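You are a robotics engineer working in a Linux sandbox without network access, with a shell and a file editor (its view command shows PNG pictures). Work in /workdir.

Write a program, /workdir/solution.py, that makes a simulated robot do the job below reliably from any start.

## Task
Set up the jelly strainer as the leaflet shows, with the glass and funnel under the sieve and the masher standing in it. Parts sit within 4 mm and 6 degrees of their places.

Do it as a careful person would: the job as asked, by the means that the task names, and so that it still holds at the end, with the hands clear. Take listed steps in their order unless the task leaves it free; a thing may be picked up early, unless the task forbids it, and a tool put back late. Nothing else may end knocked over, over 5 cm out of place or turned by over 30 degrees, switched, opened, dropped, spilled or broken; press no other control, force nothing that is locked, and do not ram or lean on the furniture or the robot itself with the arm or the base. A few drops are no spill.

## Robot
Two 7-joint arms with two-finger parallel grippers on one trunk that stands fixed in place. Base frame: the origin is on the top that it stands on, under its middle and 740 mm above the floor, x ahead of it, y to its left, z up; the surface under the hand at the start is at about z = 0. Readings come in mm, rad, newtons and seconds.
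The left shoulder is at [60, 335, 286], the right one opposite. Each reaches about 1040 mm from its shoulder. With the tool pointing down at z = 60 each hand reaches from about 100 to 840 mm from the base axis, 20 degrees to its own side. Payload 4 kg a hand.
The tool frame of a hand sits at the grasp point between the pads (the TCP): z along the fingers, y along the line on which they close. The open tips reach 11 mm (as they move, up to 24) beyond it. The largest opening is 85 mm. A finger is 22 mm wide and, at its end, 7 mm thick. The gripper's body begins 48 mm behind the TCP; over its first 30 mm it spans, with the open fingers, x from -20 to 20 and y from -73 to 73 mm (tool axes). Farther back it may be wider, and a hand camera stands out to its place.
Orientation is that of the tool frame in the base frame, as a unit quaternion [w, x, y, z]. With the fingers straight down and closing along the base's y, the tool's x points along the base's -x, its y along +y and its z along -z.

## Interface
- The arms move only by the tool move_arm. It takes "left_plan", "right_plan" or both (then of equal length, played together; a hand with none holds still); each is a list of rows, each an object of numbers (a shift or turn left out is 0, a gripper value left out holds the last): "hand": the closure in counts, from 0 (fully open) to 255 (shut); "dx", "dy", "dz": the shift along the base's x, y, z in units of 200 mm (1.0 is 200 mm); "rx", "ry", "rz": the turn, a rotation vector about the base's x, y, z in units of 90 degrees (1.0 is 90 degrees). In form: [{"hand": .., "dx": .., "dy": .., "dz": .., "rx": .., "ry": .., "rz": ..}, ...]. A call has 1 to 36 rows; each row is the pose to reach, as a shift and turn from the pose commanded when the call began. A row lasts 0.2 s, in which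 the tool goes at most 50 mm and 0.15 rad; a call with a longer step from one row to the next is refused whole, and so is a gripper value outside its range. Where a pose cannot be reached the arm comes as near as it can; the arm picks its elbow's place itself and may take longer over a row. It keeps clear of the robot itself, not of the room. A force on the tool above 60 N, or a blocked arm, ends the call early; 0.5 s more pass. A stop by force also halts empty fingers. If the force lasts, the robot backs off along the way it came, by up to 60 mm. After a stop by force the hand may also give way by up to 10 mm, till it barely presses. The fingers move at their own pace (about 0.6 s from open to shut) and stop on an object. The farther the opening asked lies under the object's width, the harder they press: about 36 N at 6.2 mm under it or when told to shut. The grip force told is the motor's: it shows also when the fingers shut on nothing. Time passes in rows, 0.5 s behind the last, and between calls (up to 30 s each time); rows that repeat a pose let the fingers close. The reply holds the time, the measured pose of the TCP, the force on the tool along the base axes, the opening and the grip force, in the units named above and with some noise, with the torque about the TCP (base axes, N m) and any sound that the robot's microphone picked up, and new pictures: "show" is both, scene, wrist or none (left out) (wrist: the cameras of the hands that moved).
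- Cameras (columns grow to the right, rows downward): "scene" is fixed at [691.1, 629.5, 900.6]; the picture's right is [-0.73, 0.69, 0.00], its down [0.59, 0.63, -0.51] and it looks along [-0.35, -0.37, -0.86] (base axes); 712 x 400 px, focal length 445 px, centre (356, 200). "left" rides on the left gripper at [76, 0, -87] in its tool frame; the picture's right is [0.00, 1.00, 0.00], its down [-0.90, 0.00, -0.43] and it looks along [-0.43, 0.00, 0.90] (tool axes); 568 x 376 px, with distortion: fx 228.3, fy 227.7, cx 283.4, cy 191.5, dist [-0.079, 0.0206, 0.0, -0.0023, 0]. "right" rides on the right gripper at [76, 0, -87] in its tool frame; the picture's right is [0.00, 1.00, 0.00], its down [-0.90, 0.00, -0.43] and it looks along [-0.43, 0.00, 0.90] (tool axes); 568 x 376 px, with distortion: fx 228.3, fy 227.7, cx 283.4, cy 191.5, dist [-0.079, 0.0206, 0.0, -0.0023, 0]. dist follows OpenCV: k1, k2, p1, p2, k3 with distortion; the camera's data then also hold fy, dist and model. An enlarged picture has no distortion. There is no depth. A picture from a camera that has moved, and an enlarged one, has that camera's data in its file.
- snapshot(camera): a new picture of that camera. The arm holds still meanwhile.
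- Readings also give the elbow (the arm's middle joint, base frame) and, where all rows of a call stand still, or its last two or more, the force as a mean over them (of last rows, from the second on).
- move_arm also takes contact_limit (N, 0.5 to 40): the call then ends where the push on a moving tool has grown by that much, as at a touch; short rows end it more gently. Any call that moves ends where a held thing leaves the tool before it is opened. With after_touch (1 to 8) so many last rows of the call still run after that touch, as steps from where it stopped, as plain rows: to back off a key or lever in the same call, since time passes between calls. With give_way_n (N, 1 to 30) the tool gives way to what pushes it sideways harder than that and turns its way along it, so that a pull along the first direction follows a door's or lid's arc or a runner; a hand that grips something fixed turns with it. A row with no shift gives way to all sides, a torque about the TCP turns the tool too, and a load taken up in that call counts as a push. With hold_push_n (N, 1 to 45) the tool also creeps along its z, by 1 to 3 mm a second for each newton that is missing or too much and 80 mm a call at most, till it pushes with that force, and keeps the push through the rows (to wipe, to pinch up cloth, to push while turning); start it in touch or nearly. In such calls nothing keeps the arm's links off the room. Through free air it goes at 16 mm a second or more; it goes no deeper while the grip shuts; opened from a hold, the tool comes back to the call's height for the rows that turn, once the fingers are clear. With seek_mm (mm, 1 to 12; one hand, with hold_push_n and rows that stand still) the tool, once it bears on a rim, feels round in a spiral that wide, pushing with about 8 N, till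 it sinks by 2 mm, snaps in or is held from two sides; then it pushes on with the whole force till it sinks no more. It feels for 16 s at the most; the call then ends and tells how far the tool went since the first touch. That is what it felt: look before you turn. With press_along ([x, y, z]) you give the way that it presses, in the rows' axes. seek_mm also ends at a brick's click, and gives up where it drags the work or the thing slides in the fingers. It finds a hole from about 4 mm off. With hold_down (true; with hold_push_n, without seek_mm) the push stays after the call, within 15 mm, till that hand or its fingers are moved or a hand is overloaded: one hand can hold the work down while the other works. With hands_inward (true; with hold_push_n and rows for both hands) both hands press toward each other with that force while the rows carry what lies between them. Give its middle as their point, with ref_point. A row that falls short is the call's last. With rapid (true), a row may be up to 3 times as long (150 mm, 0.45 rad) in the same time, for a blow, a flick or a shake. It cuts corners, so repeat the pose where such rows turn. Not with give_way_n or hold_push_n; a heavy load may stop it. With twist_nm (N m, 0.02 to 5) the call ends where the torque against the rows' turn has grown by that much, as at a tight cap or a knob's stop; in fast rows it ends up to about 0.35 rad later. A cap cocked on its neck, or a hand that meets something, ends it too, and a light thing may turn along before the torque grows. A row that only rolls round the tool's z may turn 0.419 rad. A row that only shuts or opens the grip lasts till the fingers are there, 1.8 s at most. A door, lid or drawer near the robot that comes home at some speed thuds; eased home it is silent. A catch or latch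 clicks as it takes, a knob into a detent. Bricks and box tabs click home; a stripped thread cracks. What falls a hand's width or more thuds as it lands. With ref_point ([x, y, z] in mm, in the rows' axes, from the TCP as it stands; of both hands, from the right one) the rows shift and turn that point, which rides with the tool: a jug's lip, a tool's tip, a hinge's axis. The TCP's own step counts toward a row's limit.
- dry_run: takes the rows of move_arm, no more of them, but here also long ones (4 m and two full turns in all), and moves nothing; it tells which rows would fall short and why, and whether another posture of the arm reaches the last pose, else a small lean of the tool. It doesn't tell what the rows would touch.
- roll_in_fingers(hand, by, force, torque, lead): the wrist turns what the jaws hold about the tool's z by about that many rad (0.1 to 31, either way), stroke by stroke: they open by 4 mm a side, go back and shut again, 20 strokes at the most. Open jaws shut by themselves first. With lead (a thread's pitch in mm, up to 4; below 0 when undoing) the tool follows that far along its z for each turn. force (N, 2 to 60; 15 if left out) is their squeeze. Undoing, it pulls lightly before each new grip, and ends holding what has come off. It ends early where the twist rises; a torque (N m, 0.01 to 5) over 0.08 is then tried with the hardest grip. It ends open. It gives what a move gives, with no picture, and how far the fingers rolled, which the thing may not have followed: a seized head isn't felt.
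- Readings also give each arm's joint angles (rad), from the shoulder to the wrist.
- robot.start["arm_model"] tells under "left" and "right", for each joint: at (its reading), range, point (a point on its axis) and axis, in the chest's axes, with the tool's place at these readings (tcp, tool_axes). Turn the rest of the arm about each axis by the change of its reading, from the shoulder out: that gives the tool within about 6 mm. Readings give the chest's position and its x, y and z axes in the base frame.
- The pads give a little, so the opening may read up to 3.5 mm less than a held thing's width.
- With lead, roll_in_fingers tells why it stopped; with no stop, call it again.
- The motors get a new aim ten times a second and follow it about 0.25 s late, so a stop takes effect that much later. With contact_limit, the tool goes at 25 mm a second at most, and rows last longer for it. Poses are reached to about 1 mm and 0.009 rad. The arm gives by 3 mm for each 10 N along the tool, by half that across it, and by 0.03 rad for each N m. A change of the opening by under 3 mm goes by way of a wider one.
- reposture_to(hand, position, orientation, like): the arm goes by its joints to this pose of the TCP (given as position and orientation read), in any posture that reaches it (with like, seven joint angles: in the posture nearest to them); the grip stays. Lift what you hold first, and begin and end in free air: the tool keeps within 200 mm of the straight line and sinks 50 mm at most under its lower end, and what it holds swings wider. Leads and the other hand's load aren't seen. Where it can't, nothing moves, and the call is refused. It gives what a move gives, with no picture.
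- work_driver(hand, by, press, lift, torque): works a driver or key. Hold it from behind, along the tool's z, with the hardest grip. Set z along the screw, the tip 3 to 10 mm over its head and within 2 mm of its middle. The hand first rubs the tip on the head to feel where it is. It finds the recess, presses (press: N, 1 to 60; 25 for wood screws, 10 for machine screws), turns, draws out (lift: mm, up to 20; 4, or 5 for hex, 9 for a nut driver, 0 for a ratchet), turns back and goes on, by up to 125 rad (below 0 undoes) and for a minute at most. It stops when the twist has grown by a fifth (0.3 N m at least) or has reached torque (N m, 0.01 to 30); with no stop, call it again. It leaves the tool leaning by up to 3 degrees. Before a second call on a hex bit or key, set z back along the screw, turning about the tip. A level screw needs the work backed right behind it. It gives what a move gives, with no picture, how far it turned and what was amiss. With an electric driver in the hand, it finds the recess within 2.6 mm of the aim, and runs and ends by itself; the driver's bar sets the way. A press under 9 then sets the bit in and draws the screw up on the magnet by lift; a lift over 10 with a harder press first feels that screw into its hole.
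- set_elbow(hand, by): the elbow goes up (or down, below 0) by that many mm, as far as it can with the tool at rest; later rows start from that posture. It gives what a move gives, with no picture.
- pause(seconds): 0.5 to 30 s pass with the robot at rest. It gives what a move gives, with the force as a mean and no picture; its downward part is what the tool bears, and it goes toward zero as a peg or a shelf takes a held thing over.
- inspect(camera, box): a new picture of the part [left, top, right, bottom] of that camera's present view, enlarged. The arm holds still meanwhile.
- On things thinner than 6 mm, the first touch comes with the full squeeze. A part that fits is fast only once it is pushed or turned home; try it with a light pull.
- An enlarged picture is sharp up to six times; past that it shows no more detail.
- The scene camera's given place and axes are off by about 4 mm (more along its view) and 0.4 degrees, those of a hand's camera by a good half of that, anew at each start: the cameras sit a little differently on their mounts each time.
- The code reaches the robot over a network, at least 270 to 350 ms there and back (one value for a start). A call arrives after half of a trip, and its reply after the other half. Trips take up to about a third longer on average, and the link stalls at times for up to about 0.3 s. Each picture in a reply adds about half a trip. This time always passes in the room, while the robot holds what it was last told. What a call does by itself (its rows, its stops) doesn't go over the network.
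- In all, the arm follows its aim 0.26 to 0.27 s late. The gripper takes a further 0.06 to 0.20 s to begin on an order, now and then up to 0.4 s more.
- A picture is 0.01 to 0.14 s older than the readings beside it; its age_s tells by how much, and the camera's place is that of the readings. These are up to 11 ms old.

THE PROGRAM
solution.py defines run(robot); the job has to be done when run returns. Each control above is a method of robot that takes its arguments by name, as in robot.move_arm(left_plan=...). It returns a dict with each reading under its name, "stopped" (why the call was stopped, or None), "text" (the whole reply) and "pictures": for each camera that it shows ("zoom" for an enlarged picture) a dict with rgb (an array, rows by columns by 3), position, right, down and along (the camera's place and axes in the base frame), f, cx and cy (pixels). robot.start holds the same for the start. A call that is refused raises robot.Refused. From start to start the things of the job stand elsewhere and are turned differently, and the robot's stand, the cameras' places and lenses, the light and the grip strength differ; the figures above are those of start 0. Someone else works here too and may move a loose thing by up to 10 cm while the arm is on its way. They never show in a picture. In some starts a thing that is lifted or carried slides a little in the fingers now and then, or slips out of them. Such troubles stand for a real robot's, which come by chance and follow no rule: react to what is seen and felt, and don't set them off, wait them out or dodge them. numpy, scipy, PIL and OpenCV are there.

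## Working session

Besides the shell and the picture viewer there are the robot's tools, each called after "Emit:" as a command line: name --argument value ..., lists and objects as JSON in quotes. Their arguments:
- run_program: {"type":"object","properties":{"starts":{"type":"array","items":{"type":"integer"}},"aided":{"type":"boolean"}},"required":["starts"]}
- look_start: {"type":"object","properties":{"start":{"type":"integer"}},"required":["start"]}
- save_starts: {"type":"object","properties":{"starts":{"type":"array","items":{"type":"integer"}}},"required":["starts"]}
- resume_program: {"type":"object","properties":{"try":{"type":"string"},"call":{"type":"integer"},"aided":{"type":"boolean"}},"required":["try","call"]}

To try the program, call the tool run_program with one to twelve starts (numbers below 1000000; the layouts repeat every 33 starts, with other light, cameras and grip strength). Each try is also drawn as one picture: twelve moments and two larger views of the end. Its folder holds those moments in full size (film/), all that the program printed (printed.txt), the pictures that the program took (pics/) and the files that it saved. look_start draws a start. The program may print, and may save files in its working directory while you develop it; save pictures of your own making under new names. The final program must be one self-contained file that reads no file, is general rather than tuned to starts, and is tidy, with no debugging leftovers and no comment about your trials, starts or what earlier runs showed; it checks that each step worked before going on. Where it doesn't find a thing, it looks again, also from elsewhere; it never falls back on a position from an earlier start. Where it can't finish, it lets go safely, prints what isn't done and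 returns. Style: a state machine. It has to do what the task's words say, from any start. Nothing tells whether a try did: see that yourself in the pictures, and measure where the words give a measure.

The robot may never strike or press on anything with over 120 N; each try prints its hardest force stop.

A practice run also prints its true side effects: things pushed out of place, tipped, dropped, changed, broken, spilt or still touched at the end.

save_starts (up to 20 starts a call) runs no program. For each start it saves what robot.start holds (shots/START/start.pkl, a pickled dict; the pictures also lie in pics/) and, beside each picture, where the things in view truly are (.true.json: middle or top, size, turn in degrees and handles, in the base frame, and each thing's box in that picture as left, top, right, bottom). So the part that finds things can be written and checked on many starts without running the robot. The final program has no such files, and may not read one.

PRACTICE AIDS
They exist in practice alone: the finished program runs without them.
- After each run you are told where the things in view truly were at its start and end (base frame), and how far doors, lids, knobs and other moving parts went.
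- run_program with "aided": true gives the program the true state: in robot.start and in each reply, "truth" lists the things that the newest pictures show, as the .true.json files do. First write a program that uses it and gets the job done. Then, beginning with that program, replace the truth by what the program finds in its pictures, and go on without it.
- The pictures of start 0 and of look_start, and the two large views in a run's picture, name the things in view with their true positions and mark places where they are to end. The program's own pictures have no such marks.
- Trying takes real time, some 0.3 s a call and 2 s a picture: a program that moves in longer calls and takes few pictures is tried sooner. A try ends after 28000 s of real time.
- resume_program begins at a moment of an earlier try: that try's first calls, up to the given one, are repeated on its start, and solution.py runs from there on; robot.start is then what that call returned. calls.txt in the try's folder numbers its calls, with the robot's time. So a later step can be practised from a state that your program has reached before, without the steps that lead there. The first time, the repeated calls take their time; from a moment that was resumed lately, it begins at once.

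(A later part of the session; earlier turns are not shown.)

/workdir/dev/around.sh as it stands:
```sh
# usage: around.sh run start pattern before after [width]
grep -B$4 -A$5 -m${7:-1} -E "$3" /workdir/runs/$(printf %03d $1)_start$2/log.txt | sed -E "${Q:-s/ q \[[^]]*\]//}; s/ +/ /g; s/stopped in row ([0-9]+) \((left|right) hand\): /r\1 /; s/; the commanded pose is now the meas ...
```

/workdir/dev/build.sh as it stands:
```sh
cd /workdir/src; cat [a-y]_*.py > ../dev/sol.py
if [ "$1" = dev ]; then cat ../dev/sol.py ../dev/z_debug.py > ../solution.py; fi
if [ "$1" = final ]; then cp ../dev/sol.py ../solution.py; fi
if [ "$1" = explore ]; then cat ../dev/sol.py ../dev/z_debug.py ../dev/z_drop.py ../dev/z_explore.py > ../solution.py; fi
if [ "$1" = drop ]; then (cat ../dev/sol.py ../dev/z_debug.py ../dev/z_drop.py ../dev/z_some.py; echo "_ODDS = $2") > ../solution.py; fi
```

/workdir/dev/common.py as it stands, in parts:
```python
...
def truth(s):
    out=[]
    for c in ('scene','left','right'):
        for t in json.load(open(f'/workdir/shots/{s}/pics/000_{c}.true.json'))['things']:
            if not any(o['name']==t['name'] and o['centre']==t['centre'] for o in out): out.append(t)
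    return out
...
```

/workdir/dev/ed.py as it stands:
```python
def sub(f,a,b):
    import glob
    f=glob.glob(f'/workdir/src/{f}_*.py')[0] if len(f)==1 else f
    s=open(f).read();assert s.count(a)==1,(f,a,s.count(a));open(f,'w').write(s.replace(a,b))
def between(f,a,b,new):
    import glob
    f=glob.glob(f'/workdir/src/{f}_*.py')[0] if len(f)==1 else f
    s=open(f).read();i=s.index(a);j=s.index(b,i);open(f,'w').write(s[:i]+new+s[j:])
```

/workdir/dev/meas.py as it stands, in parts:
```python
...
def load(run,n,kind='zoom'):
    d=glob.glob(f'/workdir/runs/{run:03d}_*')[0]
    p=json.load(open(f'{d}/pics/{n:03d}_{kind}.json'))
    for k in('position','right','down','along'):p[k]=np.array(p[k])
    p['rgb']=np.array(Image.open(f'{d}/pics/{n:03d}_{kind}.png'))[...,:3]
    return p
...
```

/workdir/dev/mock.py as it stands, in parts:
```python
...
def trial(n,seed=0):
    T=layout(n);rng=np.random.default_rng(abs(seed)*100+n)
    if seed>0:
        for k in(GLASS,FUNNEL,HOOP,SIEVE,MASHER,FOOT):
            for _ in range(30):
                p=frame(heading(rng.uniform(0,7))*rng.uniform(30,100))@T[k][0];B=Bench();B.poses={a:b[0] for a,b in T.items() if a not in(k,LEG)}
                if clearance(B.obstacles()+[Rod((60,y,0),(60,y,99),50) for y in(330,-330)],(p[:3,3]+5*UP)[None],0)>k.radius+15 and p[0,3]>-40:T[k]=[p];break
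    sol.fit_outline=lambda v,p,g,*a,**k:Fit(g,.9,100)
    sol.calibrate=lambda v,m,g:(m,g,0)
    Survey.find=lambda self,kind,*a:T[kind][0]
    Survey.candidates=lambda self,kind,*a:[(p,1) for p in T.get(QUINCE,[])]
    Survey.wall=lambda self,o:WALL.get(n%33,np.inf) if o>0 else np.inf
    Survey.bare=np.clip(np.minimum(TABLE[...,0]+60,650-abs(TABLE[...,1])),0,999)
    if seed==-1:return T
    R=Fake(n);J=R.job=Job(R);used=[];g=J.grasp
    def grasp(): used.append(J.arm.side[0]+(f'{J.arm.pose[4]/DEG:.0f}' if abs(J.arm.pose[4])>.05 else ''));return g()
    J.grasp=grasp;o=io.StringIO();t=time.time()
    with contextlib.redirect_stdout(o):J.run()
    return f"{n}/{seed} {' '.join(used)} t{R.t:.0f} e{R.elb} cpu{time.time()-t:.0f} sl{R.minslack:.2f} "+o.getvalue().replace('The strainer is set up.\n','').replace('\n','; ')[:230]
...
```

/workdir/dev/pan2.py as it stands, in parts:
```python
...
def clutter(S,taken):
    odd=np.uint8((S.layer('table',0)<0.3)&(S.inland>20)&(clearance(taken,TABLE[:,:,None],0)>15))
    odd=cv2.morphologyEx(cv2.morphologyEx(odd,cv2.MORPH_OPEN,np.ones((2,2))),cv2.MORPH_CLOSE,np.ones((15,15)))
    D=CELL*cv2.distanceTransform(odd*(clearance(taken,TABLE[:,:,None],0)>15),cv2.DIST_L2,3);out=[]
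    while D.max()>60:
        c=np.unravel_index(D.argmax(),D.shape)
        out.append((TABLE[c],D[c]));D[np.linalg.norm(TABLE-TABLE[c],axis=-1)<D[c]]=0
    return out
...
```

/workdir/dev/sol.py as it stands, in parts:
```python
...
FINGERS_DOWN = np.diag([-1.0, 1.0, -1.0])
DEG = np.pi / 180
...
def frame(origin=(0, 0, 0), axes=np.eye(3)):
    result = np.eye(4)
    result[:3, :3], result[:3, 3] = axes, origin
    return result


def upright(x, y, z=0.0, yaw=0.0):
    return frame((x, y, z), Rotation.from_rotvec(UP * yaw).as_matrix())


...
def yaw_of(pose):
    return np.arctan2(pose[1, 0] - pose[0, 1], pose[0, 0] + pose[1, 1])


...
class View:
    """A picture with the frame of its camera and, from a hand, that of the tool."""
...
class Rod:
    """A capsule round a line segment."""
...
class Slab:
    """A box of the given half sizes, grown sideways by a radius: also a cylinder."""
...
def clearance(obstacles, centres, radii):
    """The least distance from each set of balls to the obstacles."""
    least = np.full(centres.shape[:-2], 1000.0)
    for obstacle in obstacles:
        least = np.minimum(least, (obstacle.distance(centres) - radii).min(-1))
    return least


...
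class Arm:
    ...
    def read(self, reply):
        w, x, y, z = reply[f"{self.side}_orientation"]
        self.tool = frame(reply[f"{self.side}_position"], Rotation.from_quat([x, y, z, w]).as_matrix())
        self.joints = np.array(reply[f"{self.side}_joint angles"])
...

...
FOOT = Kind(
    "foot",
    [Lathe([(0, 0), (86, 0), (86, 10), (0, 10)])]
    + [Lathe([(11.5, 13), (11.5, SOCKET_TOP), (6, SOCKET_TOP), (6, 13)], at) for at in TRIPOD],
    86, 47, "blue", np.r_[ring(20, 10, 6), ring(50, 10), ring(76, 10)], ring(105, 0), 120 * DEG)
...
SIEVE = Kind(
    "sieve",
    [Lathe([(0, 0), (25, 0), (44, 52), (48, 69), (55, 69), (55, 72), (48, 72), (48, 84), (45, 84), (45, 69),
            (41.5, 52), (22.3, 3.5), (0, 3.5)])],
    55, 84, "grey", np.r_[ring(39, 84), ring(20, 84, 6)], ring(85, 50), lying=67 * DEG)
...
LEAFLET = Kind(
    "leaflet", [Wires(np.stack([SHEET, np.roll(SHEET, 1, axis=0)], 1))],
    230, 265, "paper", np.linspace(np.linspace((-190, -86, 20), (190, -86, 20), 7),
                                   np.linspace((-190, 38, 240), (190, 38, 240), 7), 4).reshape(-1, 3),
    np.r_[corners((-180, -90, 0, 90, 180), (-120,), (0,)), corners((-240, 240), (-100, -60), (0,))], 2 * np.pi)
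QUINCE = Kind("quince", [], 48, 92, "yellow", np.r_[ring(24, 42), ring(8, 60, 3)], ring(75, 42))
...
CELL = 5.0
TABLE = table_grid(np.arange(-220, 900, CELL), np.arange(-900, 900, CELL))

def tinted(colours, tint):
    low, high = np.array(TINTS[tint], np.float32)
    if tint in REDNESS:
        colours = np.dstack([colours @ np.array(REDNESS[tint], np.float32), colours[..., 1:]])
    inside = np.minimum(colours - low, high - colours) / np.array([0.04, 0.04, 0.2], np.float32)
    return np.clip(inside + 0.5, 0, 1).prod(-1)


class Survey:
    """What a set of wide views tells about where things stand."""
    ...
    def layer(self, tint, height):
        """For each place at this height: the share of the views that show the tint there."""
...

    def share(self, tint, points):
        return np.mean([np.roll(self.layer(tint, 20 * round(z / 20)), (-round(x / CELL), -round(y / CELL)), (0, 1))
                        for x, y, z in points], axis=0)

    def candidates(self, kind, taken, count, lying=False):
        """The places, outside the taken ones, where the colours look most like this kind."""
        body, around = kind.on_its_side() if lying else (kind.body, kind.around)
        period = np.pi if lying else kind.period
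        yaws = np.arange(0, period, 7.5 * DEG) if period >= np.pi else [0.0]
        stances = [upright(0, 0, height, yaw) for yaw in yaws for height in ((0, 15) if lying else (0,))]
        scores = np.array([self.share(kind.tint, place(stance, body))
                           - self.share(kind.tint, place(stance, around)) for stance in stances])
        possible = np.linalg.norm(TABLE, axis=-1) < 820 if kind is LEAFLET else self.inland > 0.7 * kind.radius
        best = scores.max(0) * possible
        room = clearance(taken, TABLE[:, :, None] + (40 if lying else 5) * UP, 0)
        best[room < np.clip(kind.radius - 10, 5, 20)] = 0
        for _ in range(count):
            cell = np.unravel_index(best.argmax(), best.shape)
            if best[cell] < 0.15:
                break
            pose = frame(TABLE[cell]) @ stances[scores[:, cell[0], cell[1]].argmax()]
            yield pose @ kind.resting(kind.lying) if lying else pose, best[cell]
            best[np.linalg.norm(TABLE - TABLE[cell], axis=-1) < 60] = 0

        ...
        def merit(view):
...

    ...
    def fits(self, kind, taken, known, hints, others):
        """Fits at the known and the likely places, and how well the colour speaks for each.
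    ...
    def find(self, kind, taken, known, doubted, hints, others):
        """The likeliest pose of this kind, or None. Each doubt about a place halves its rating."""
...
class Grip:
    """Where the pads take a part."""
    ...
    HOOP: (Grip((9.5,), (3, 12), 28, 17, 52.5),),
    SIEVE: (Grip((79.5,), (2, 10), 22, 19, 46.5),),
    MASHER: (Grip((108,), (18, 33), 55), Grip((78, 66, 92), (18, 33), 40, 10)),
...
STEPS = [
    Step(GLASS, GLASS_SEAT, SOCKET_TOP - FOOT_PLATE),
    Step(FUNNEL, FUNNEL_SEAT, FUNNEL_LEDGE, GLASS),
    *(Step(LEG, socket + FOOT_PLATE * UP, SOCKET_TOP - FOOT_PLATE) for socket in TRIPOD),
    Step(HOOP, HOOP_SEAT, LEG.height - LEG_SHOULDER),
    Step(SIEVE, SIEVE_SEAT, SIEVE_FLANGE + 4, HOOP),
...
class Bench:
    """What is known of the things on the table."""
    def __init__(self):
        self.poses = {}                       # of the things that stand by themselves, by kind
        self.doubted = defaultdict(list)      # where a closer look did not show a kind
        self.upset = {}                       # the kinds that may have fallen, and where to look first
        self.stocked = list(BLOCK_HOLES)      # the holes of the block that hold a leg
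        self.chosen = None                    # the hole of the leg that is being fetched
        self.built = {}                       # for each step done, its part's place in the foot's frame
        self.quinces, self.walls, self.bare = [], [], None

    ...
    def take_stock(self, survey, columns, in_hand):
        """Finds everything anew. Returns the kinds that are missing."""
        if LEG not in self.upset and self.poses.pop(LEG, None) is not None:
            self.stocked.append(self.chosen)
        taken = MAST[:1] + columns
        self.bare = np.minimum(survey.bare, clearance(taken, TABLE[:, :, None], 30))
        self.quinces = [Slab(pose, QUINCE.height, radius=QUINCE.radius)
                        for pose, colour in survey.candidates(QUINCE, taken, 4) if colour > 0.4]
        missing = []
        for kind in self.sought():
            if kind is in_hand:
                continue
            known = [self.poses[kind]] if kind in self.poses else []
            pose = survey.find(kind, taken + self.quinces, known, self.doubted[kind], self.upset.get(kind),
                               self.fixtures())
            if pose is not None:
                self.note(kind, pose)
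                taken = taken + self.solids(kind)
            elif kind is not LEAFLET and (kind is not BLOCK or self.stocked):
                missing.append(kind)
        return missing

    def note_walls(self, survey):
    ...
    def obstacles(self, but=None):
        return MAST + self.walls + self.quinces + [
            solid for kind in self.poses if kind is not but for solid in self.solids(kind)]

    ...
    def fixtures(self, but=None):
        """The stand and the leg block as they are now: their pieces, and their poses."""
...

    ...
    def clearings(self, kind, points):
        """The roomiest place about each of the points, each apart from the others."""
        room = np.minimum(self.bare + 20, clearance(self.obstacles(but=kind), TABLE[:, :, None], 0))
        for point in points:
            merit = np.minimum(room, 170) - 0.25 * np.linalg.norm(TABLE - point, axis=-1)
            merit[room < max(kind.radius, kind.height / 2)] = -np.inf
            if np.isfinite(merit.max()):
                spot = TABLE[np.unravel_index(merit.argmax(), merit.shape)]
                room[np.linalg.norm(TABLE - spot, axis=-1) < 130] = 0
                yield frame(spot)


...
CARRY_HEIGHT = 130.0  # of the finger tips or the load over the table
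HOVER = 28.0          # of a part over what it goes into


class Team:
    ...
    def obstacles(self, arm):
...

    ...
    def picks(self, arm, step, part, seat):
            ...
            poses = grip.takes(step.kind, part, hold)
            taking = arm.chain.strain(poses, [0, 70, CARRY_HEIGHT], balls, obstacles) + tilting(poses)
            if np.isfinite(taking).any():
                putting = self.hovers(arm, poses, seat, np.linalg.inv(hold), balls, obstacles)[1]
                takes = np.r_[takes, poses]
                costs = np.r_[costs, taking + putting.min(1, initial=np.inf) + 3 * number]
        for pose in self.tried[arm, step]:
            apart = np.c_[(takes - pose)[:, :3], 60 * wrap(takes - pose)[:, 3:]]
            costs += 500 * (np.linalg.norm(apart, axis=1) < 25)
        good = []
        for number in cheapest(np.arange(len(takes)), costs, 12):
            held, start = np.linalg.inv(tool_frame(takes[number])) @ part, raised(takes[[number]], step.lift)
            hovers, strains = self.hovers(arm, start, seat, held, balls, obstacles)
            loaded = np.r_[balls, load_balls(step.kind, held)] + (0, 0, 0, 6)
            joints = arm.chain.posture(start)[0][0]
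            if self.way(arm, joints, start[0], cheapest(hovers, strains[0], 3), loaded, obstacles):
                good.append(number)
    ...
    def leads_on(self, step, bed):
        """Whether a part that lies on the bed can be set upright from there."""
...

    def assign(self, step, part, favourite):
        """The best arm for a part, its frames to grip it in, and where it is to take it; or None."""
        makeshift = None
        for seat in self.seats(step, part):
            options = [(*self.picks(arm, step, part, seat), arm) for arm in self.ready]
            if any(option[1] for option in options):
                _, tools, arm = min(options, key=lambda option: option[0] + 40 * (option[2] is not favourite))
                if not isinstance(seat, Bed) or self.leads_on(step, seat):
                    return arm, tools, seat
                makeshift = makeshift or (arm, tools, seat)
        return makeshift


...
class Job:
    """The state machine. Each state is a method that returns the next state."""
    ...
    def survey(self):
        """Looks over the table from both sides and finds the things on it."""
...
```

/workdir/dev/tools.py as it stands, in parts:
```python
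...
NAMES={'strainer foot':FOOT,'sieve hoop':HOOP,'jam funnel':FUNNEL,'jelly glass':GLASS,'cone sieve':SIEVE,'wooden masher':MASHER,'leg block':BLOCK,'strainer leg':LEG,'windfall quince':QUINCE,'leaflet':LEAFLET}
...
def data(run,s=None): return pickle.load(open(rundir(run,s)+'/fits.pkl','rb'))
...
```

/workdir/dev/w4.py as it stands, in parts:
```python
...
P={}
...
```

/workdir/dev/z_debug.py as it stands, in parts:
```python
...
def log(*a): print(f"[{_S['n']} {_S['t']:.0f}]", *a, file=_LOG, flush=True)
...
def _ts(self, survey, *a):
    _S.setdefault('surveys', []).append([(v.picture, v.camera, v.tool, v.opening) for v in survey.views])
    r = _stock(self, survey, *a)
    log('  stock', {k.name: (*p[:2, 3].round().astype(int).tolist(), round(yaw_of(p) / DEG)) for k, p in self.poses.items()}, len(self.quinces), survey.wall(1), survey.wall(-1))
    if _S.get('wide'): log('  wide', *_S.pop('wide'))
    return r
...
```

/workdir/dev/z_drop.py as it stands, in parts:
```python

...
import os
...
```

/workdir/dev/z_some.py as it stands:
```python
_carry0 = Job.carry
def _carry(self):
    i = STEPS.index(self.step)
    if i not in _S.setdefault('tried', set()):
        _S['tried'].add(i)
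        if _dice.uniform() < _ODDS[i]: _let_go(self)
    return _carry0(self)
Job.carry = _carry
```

```bash
cd /workdir/dev && python - <<'EOF'
from ed import *
sub('f','''    def share(self, tint, points):''','''    def clutter(self, taken):
        """Low solids for the wide patches of the table that are neither bare nor taken."""
        untaken = clearance(taken, TABLE[:, :, None], 0) > 15
        cells = np.uint8(untaken & (self.layer("table", 0) < 0.3) & (self.inland > 20))
        cells = cv2.morphologyEx(cells, cv2.MORPH_OPEN, np.ones((2, 2)))
        cells = cv2.morphologyEx(cells, cv2.MORPH_CLOSE, np.ones((15, 15))) * untaken
        radii = CELL * cv2.distanceTransform(cells, cv2.DIST_L2, 3) * (np.linalg.norm(TABLE, axis=-1) < 850)
        while radii.max() > 60:
            centre, radius = TABLE[peak(radii)], radii.max()
            radii[np.linalg.norm(TABLE - centre, axis=-1) < radius] = 0
            yield Slab(frame(centre), 100, radius=radius)

    def share(self, tint, points):''')
sub('f','''def tinted(colours, tint):''','''def peak(values):
    return np.unravel_index(values.argmax(), values.shape)


def tinted(colours, tint):''')
sub('f','cell = np.unravel_index(best.argmax(), best.shape)','cell = peak(best)')
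sub('g','spot = TABLE[np.unravel_index(merit.argmax(), merit.shape)]','spot = TABLE[peak(merit)]')
sub('g','self.quinces, self.walls, self.bare = [], [], None','self.clutter, self.walls, self.bare = [], [], None')
sub('g','''        self.quinces = [Slab(pose, QUINCE.height, radius=QUINCE.radius)
                        for pose, colour in survey.candidates(QUINCE, taken, 4) if colour > 0.4]
        missing = []
''','''        quinces = [Slab(pose, QUINCE.height, radius=QUINCE.radius)
                   for pose, colour in survey.candidates(QUINCE, taken, 4) if colour > 0.4]
        taken, missing = taken + quinces, []
''')
sub('g','''            pose = survey.find(kind, taken + self.quinces, known, self.doubted[kind], self.upset.get(kind),
                               self.fixtures())
''','''            pose = survey.find(kind, taken, known, self.doubted[kind], self.upset.get(kind), self.fixtures())
''')
sub('g','''                missing.append(kind)
        return missing''','''                missing.append(kind)
        self.clutter = quinces + list(survey.clutter(taken))
        return missing''')
sub('g','MAST + self.walls + self.quinces + [','MAST + self.walls + self.clutter + [')
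# tried grips
sub('h','''HOVER = 28.0          # of a part over what it goes into
''','''HOVER = 28.0          # of a part over what it goes into
STALE = 5000.0        # the cost of a grip that has been tried before
''')
sub('h','costs += 500 * (','costs += STALE * (')
sub('h','''                _, tools, arm = min(options, key=lambda option: option[0] + 40 * (option[2] is not favourite))
                if not isinstance(seat, Bed) or self.leads_on(step, seat):''','''                cost, tools, arm = min(options, key=lambda option: option[0] + 40 * (option[2] is not favourite))
                if cost < STALE and (not isinstance(seat, Bed) or self.leads_on(step, seat)):''')
EOF
sh build.sh; grep -n "quinces" ../src/* z_*.py mock*.py
sed -i 's/len(self.quinces)/len(self.clutter)/' z_debug.py
cat > pan3.py <<'EOF'
from tools import *
import sys,re
def f(d):
    n=int(d.split('start')[-1]);SS=pickle.load(open(d+'/fits.pkl','rb'))['surveys']
    L=open(d+'/log.txt').read();names=re.findall(r'\] SURVEY (\w+)',L);st=[eval(s) for s in re.findall(r'stock (\{.*\})',L)];out=[]
    for v,name,s in list(zip(SS,names,st))[1:]:
        S=Survey([View(*a) for a in v]);B=Bench();K={k.name:k for k in NAMES.values()}
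        B.poses={K[k]:upright(p[0],p[1],0,p[2]*DEG) for k,p in s.items()}
        cols=[Rod((60,y,0),(60,y,150),53) for y in(330,-330)]
        q=[Slab(p,92,radius=48) for p,c in S.candidates(QUINCE,cols,4) if c>.4]
        C=list(S.clutter(B.obstacles()+cols+q))
        out.append(int(min(clearance(C,p[None,:3,3],0)-k.radius for k,p in B.poses.items() if k is not LEAFLET)))
    return f'{n}: {out}' if out else ''
if __name__=='__main__':
    from multiprocessing import Pool
    with Pool(2) as P: R=P.map(f,sorted(glob.glob('/workdir/runs/02[4-7]_*')))
    print('; '.join(r for r in R if r))
EOF
OMP_NUM_THREADS=1 python pan3.py
```

```text
../src/g_bench.py:156:        quinces = [Slab(pose, QUINCE.height, radius=QUINCE.radius)
../src/g_bench.py:158:        taken, missing = taken + quinces, []
../src/g_bench.py:169:        self.clutter = quinces + list(survey.clutter(taken))
z_debug.py:57:    log('  stock', {k.name: (*p[:2, 3].round().astype(int).tolist(), round(yaw_of(p) / DEG)) for k, p in self.poses.items()}, len(self.quinces), survey.wall(1), survey.wall(-1))
101: [115, 126]; 112: [912]; 207: [150]; 209: [99]; 212: [912]; 215: [33]; 216: [912]; 220: [912]; 224: [145]; 225: [127, 102, 126]; 226: [912]; 228: [135, 124, 129, 124, 133]; 15: [203, 162, 164, 174, 202, 197, 161, 165]; 26: [143, 136, 144, 143, 148]; 3: [132, 36, 62, 30, 36, 68, 57]; 30: [159, 120, 138]
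```

```bash
cd /workdir/dev && python - <<'EOF'
from ed import *
sub('g','''    SIEVE: (Grip((79.5,), (2, 10), 22, 19, 46.5),),''','''    SIEVE: (Grip((79.5,), (2, 10), 22, 19, 46.5),) * 2 + (Grip((8,), (48, 68), 80, 8),),''')
sub('mock.py','''    Survey.wall=''','''    Survey.clutter=lambda self,t:[Slab(upright(c['centre'][0]-20,c['centre'][1]-35),100,radius=95) for q in (n%33,n%33+33) for c in truth(q) if 'pan' in c['name']][:1]
    Survey.wall=''')
EOF
sh build.sh; export OMP_NUM_THREADS=1; timeout 560 python mockfall.py "[(15,6,180),(0,6,180),(3,6,180),(22,6,180),(3,0,0),(5,0,0),(9,1,180),(26,7,0),(30,0,0),(12,5,180)]"; grep -E "calib|stock" ../runs/027_start15/log.txt | cut -c1-200 | sed -n '1,4p;$p'; grep -E "fit [0-9]+ foot" ../runs/027_start15/log.txt | tail -1;  grep -nE "SURVEY" ../runs/027_start15/log.txt | head -4
```

```text
15 sieve6 OK [ 372. -237.] 0 r-56 >46 r22 >-56 cpu13 
0 sieve6 OK [ 141. -112.] 0 l56 >-46 r-22 >56 cpu13 
3 sieve6 OK [ 388. -556.] 0 r-56 >46 r-44 >34 cpu9 
22 sieve6 OK [451.  21.] 0 l-56 >46 l-44 >34 cpu10 
3 glass0 OK [ 172. -170.] -123 r-17 >-16 r46 >-45 cpu6 
[13 26]   stock {'foot': (248, 100, 0), 'hoop': (221, -84, 0), 'funnel': (187, 433, 0), 'leg block': (324, 318, 89), 'sieve': (388, -205, 0), 'glass': (230, 277, 0), 'masher': (250, -244, 0), 'leaflet
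[23 59]   calib [-2.91  0.25 -1.34] [-0.18  0.19 -0.17] [247.21 100.54   0.  ] miss 0.2
[35 90]   calib [1.01 0.39 5.42] [-0.09 -0.09 -0.21] [246.56  99.76   0.  ] miss 0.16
[57 134]   stock {'foot': (247, 100, 0), 'hoop': (220, -84, 0), 'funnel': (185, 435, 0), 'leg block': (323, 321, 89), 'sieve': (386, -205, 0), 'glass': (163, 239, 118), 'masher': (254, -241, 0), 'leaf
[415 1152]   stock {'foot': (246, 101, 0), 'leg block': (322, 320, 90), 'masher': (257, -240, 0), 'leaflet': (500, 121, -96), 'sieve': (326, 22, 175)} 3 820.0 inf
[219 504]   fit 56 foot m0.64 n142 [246.68 100.17   0.  ] d [-0.63 -0.83  0.  ] [0.   0.   0.33] lean 0.0 E[-0.3  0.2 -0.5] 0
1:[0 0] SURVEY glass cpu 0
52:[44 110] SURVEY glass cpu 13
240:[204 448] SURVEY sieve cpu 61
281:[240 574] SURVEY sieve cpu 109multiprocessing.pool.RemoteTraceback: 
"""
Traceback (most recent call last):
  File "/workdir/dev/mockfall.py", line 18, in fall
    with contextlib.redirect_stdout(o):J.run()
                                       ~~~~~^^
  File "/workdir/dev/sol.py", line 1510, in run
    state = getattr(self, state.name.lower())()
  File "/workdir/dev/sol.py", line 1536, in survey
    missing = bench.take_stock(survey, [arm.chain.column()[0] for arm in team.arms], self.arm.load)
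  File "/workdir/dev/sol.py", line 1194, in take_stock
    self.clutter = quinces + list(survey.clutter(taken))
                                  ~~~~~~~~~~~~~~^^^^^^^
  File "/workdir/dev/mock.py", line 47, in <lambda>
    Survey.clutter=lambda self,t:[Slab(upright(c['centre'][0]-20,c['centre'][1]-35),100,radius=95) for q in (n%33,n%33+33) for c in truth(q) if 'pan' in c['name']][:1]
                                                                                                                                    ~~~~~^^^
  File "/workdir/dev/common.py", line 7, in truth
    for t in json.load(open(f'/workdir/shots/{s}/pics/000_{c}.true.json'))['things']:
                       ~~~~^^^^^^^^^^^^^^^^^^^^^^^^^^^^^^^^^^^^^^^^^^^^^^
FileNotFoundError: [Errno 2] No such file or directory: '/workdir/shots/38/pics/000_scene.true.json'
"""

The above exception was the direct cause of the following exception:

Traceback (most recent call last):
  File "/workdir/dev/mockfall.py", line 23, in <module>
    for r in P.imap(fall,eval(sys.argv[1])):print(r,flush=True)
             ~~~~~~^^^^^^^^^^^^^^^^^^^^^^^^
FileNotFoundError: [Errno 2] No such file or directory: '/workdir/shots/38/pics/000_scene.true.json'
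```

```bash
cd /workdir/dev && sed -i "s/for q in (n%33,n%33+33) for c in truth(q)/for q in (n%33,n%33+33) if glob.glob(f'\/workdir\/shots\/{q}') for c in truth(q)/" mock.py && cat > z_resume.py <<'EOF'

_init = Job.__init__
def _resumed(self, robot):
    _init(self, robot)
    B = self.bench
    B.built = {s: s.seat for s in STEPS[:6]}; B.stocked = []
    B.upset[SIEVE] = [upright(304, 14, 84) @ frame(axes=FINGERS_DOWN)]; B.poses[FOOT] = upright(246.7, 100.2, 0, 0)
    for arm, (t, r) in zip(self.team.arms, (([-2.91, .25, -1.34], [-.18, .19, -.17]), ([1.01, .39, 5.42], [-.09, -.09, -.21]))):
        arm.calibrated = True; arm.mount = arm.mount @ frame(t, Rotation.from_rotvec(np.array(r) * DEG).as_matrix())
    B.poses[FOOT] = upright(246.7, 100.2, 0, _YAW)
Job.__init__ = _resumed
EOF
python - <<'EOF'
from tools import *
f=data(27,15)['fits'][56];open('z_resume.py','a').write(f"_YAW = {yaw_of(f['pose'])}\n")
EOF
cat sol.py z_debug.py z_resume.py > ../solution.py; sed -n 203,208p ../runs/027_start15/calls.txt | cut -c1-100
export OMP_NUM_THREADS=1; timeout 500 python mockfall.py "[(5,0,0),(9,1,180),(26,7,0),(30,0,0),(12,5,180)]"
```

```text
203 446.7 s move_arm
204 448.5 s move_arm
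205 454.5 s move_arm
206 455.0 s snapshot
207 457.5 s move_arm
208 457.8 s snapshot
5 glass0 OK [613. 442.] -171 l45 >-45 cpu4 
9 funnel1 OK [225. 358.] 0 l-45 >58 l-43 >34 cpu9 OOR [-0.63 -0.08 -1.4   2.02  0.64  1.04 -1.6 ] [390.01 213.55 323.82  -2.62   0.65  -0.  
26 masher7 OK [338.  49.] 132 l-12 >-12 r-5 >-4 r-38 >56 l12 >12 cpu22 
30 glass0 OK [185. 155.] 167 r34 >-56 cpu3 
12 hoop5 OK [213. -29.] 0 r56 >-58 r-42 >24 cpu7 
```

Emit:
resume_program --try "027_start15" --call 204 --aided true

```text
start 15: the program ran to its end; ended at 449 s after 0 calls; force stops 0; side effects: none; picture: runs/028_start15/film.png
truly, at the start (base frame, mm): strainer foot middle [247.0, 100.0, 24.0], turned -90.0 degrees; strainer leg middle [323.0, 368.0, 107.0], turned -91.0 degrees; strainer leg middle [322.0, 318.0, 107.0], turned -91.0 degrees; strainer leg middle [321.0, 268.0, 107.0], turned -91.0 degrees; jelly glass middle [230.0, 278.0, 39.0], turned 29.0 degrees; jam funnel middle [186.0, 433.0, 23.0], turned 9.0 degrees; sieve hoop middle [233.0, -85.0, 8.0], turned -90.0 degrees; cone sieve middle [387.0, -206.0, 42.0], turned -8.0 degrees; wooden masher middle [255.0, -241.0, 61.0], turned 113.0 degrees; stewing pan middle [580.0, 605.0, 46.0], turned 75.0 degrees; leaflet middle [498.0, 120.0, 133.0], turned -96.0 degrees; leg block middle [322.0, 318.0, 19.0], turned -91.0 degrees
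truly, at the end (base frame, mm): strainer foot middle [247.0, 100.0, 24.0], turned -90.0 degrees; strainer leg middle [212.0, 39.0, 112.0], turned -91.0 degrees; strainer leg middle [212.0, 161.0, 112.0], turned -85.0 degrees; strainer leg middle [317.0, 100.0, 112.0], turned -91.0 degrees; jelly glass middle [246.0, 101.0, 52.0], turned 29.0 degrees; jam funnel middle [246.0, 101.0, 100.0], turned 9.0 degrees; sieve hoop middle [260.0, 100.0, 199.0], turned -90.0 degrees; cone sieve middle [299.0, 21.0, 51.0], turned 85.0 degrees; wooden masher middle [255.0, -241.0, 61.0], turned 113.0 degrees; leaflet middle [499.0, 120.0, 133.0], turned -96.0 degrees; leg block middle [322.0, 318.0, 19.0], turned -91.0 degrees
Spy(robot)); _S['job'].run()
                ~~~^^^^^^^^^^^^
  File "solution.py", line 1914, in _resumed
    _init(self, robot)
    ~~~~~^^^^^^^^^^^^^
  File "solution.py", line 1487, in __init__
    self.team = Team(robot, self.bench)
                ~~~~^^^^^^^^^^^^^^^^^^^
  File "solution.py", line 1306, in __init__
    self.bench, self.arms = bench, [Arm(robot, side) for side in ("left", "right")]
                                    ~~~^^^^^^^^^^^^^
  File "solution.py", line 410, in __init__
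    self.lens = start["pictures"][side]
                ~~~~~~~~~~~~~~~~~^^^^^^
KeyError: 'left'
```

```bash
cd /workdir/dev && sed -i "s/^    _init(self, robot)/    robot.start['pictures'] = {h: robot.snapshot(camera=h)['pictures'][h] for h in ('left', 'right')}\n    _init(self, robot); self.team.free = list(self.team.arms); self.bench.walls = [Slab(upright(0, 990), 2000, (2000, 200))]/" z_resume.py && cat sol.py z_debug.py z_resume.py > ../solution.py
```

```text
(no output)
```

Emit:
resume_program --try "027_start15" --call 204 --aided true

```text
start 15: the program ran to its end; ended at 783 s after 118 calls; force stops 0; side effects: none; picture: runs/029_start15/film.png
truly, at the start (base frame, mm): strainer foot middle [247.0, 100.0, 24.0], turned -90.0 degrees; strainer leg middle [323.0, 368.0, 107.0], turned -91.0 degrees; strainer leg middle [322.0, 318.0, 107.0], turned -91.0 degrees; strainer leg middle [321.0, 268.0, 107.0], turned -91.0 degrees; jelly glass middle [230.0, 278.0, 39.0], turned 29.0 degrees; jam funnel middle [186.0, 433.0, 23.0], turned 9.0 degrees; sieve hoop middle [233.0, -85.0, 8.0], turned -90.0 degrees; cone sieve middle [387.0, -206.0, 42.0], turned -8.0 degrees; wooden masher middle [255.0, -241.0, 61.0], turned 113.0 degrees; stewing pan middle [580.0, 605.0, 46.0], turned 75.0 degrees; leaflet middle [498.0, 120.0, 133.0], turned -96.0 degrees; leg block middle [322.0, 318.0, 19.0], turned -91.0 degrees
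truly, at the end (base frame, mm): strainer foot middle [247.0, 100.0, 24.0], turned -90.0 degrees; strainer leg middle [212.0, 39.0, 112.0], turned -91.0 degrees; strainer leg middle [212.0, 161.0, 112.0], turned -84.0 degrees; strainer leg middle [317.0, 100.0, 112.0], turned -91.0 degrees; jelly glass middle [246.0, 101.0, 52.0], turned 29.0 degrees; jam funnel middle [245.0, 102.0, 100.0], turned 10.0 degrees; sieve hoop middle [260.0, 100.0, 199.0], turned -90.0 degrees; cone sieve middle [246.0, 100.0, 180.0], turned 131.0 degrees; wooden masher middle [247.0, 100.0, 203.0], turned 113.0 degrees; leg block middle [322.0, 318.0, 19.0], turned -91.0 degrees; windfall quince middle [521.0, -411.0, 42.0], turned 10.0 degrees
carry: the right arm has no clear way
carry: stopped in row 18 (right hand): the held thing left the tool; the commanded pose is now the measured one
The strainer is set up.
```

```bash
cd /workdir && grep -E "fit |SETBACK|^\[[0-9 ]+\] [A-Z]" runs/029_start15/log.txt | sed -E 's/ +/ /g; s/ d \[[^]]*\] \[[^]]*\]//; s/cpu.*//' | cut -c1-100 | head -44; sh dev/around.sh 29 15 "SETBACK the right arm" 6 0 140
```

```text
[2 0] SURVEY sieve 
[14 472] EXAMINE sieve 
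[21 513] fit 0 sieve m0.70 n434 [303.73 13.45 92.61] lean 167.5 E[-0.3 0.1 0.6] 168
[21 513] APPROACH sieve 
[27 545] fit 1 sieve m0.57 n199 [303.53 13.07 92.61] lean 167.5 E[-0.5 -0.4 0.6] 168
[27 545] GRASP sieve 
[30 550] fit 2 sieve m0.63 n268 [303.52 12.94 92.61] lean 167.5 E[-0.5 -0.5 0.6] 168
[32 555] CARRY sieve 
[33 557] SETBACK the right arm has no clear way
[33 557] RECOVER sieve 
[34 563] CARRY sieve 
[35 567] SETBACK stopped in row 18 (right hand): the held thing left the tool; the commanded pose is
[35 567] RECOVER sieve 
[38 572] SURVEY sieve 
[51 595] AUDIT sieve 
[54 631] fit 3 foot m0.65 n751 [246.31 100.35 0. ] lean 0.0 E[-0.7 0.3 -0.5] 0
[54 631] fit 4 foot m0.61 n140 [246.56 100.14 0. ] lean 0.0 E[-0.4 0.1 -0.5] 0
[54 631] fit 5 glass m0.70 n46 [245.87 101.13 13.06] lean 0.2 E[-0.2 0.2 0.1] 0
[54 631] fit 6 funnel m0.83 n176 [245.33 102.42 76.27] lean 0.2 E[ 0.3 0.5 -0.7] 0
[54 631] fit 7 leg m0.83 n23 [316.35 100.53 13.13] lean 0.1 E[-0.5 0.5 -0.4] 0
[54 631] fit 8 leg m0.85 n68 [211.37 160.51 12.93] lean 0.1 E[-0.8 -0.5 -0.6] 0
[54 631] fit 9 leg m0.85 n68 [211.5 39.34 12.97] lean 0.1 E[-0.6 0.5 -0.5] 0
[54 631] fit 10 hoop m0.87 n283 [246.26 100.78 190.92] lean 0.2 E[-13.8 0.8 -0.1] 0
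[54 631] EXAMINE sieve 
[62 655] fit 11 sieve m0.52 n599 [ 530.09 -245.12 23.54] lean 66.5 E[-0.8 -0.1 0.3] 66
[62 655] APPROACH sieve 
[67 671] fit 12 sieve m0.51 n328 [ 530. -245.22 23.54] lean 66.5 E[-0.9 -0.1 0.3] 66
[67 671] GRASP sieve 
[72 678] fit 13 sieve m0.53 n298 [ 529.37 -244.28 23.54] lean 66.5 E[-0.7 -1.9 1.3] 67
[76 685] CARRY sieve 
[78 691] INSERT sieve 
[79 691] fit 14 sieve m0.60 n269 [245.97 92.43 232.83] lean 5.8 E[-1. -0.7 0.6] 6
[80 691] fit 15 foot m0.54 n329 [245.69 100.18 0. ] lean 0.0 E[-1.3 0.2 -0.5] 0
[82 701] RELEASE sieve 
[85 706] CHECK sieve 
[86 706] fit 16 sieve m0.67 n269 [244.58 100.14 138.32] lean 0.2 E[-1.2 0.2 0.3] 0
[86 706] APPROACH masher 
[91 722] fit 17 masher m0.63 n151 [ 255.36 -240.85 0. ] lean 0.0 E[0.4 0.2 0. ] 0
[91 722] GRASP masher 
[95 729] fit 18 masher m0.69 n154 [ 255.74 -240.62 0. ] lean 0.0 E[0.7 0.4 0. ] 0
[97 733] CARRY masher 
[99 738] INSERT masher 
[100 738] fit 19 masher m0.81 n118 [243.73 98.56 251.5 ] lean 0.2 E[-0.1 0.7 -0.5] 0
[101 738] fit 20 foot m0.71 n498 [246.57 100.71 0. ] lean 0.0 E[-0.4 0.7 -0.5] 0
[29 550] move r 7 cl4 [305.3 8.6 89.0] F [0.0 0.1 -0.1] w 80.0 0.1 
[30 550] fit 2 sieve m0.63 n268 [303.52 12.94 92.61] d [-0.01 -0.13 0. ] [-0. -0. -0.32] lean 167.5 E[-0.5 -0.5 0.6] 168
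[31 552] move r 2 [305.6 8.4 90.3] F [0.8 0.0 2.6] w 63.9 21.2 
[32 555] move r 4 [304.4 8.2 109.8] F [0.0 -0.3 -0.7] w 53.1 22.3 
[32 555] CARRY sieve 
[33 557] move l 6 [290.2 328.7 402.1] F [-1.0 -0.4 0.1] w 85.1 0.1 
[33 557] SETBACK the right arm has no clear way
```

```bash
cd /workdir/dev && export OMP_NUM_THREADS=1; timeout 570 python mock.py 0 | sed -E 's/ t[0-9]+ e/ e/; s/ cpu[0-9]+//' | cut -c1-140 | tr '\n' '|'
```

```text
0/0 l-12 l l l l r r l e5 sl0.13 |1/0 l r12 l l l l r r e10 sl0.10 |2/0 r r-12 l l-12 l l r r e10 sl0.03 |3/0 r-12 r-12 r r12 r12 r r r e3 sl0.08 |4/0 r r r l l l r12 r e5 sl0.09 |5/0 l-12 l12 l l l r12 l l e10 sl0.10 |6/0 l-12 l l l-12 l r l l e9 sl0.08 |7/0 l r l l l l l l e8 sl0.07 |8/0 r r-12 l l l l r r e9 sl0.04 |9/0 l l-34 l l l l r r e8 sl0.10 |10/0 r-12 l-24 l12 l l l l l e8 sl0.08 |11/0 r12 l-34 l l-12 l l l l e10 sl0.10 |12/0 r l-34 l l l l r l e7 sl0.14 |13/0 r r r r l l r12 r e7 sl0.11 |14/0 l-12 l12 l l l l l l e8 sl0.09 |15/0 r l-24 l l l l r l e12 sl0.09 |16/0 r-12 l l l l l r r e9 sl0.08 |17/0 l l l l l r l l e7 sl0.14 |18/0 l l l l l r l l e10 sl0.13 |19/0 r r-12 l l l l r r e6 sl0.06 |20/0 l-24 l-24 l l-12 l-12 l l l e9 sl0.07 |21/0 l r l l l-12 l r r e6 sl0.07 |22/0 r l l l l12 r l l e7 sl0.08 |23/0 r r-12 r l l l r12 r e6 sl0.06 |24/0 r r-12 r l l l r r e11 sl0.14 |25/0 l l l l l l l l-24 e6 sl0.13 |26/0 r r l l l l r r e7 sl0.08 |27/0 r r l l l l l12 r e12 sl0.08 |28/0 l12 l l l l r r l e9 sl0.07 |29/0 r r l l l l r r e4 sl0.06 |30/0 r r l l l l r r e10 sl0.08 |31/0 l12 l l l l r12 l l e10 sl0.11 |32/0 r r l l l l l12 r e5 sl0.05 |36/0 r-12 r-24 r r12 r-12 r r r e5 sl0.07 |69/0 r-12 r-12 r r12 r12 r r r e3 sl0.12 |135/0 r-12 r-12 r r12 r12 r r r e4 sl0.09 |
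```

```bash
cd /workdir && sh dev/build.sh final && awk 'length>120' solution.py; wc -l solution.py; python -m pyflakes solution.py 2>&1 | head; grep -nE "open\(|truth|pickle|import os" solution.py; mkdir -p dev/bak2 && cp src/* dev/bak2/
```

```text
1834 solution.py
python3.13: No module named pyflakes
1278:    def reopen(self, step):
1649:            bench.reopen(step)
1668:            bench.reopen(step)
```

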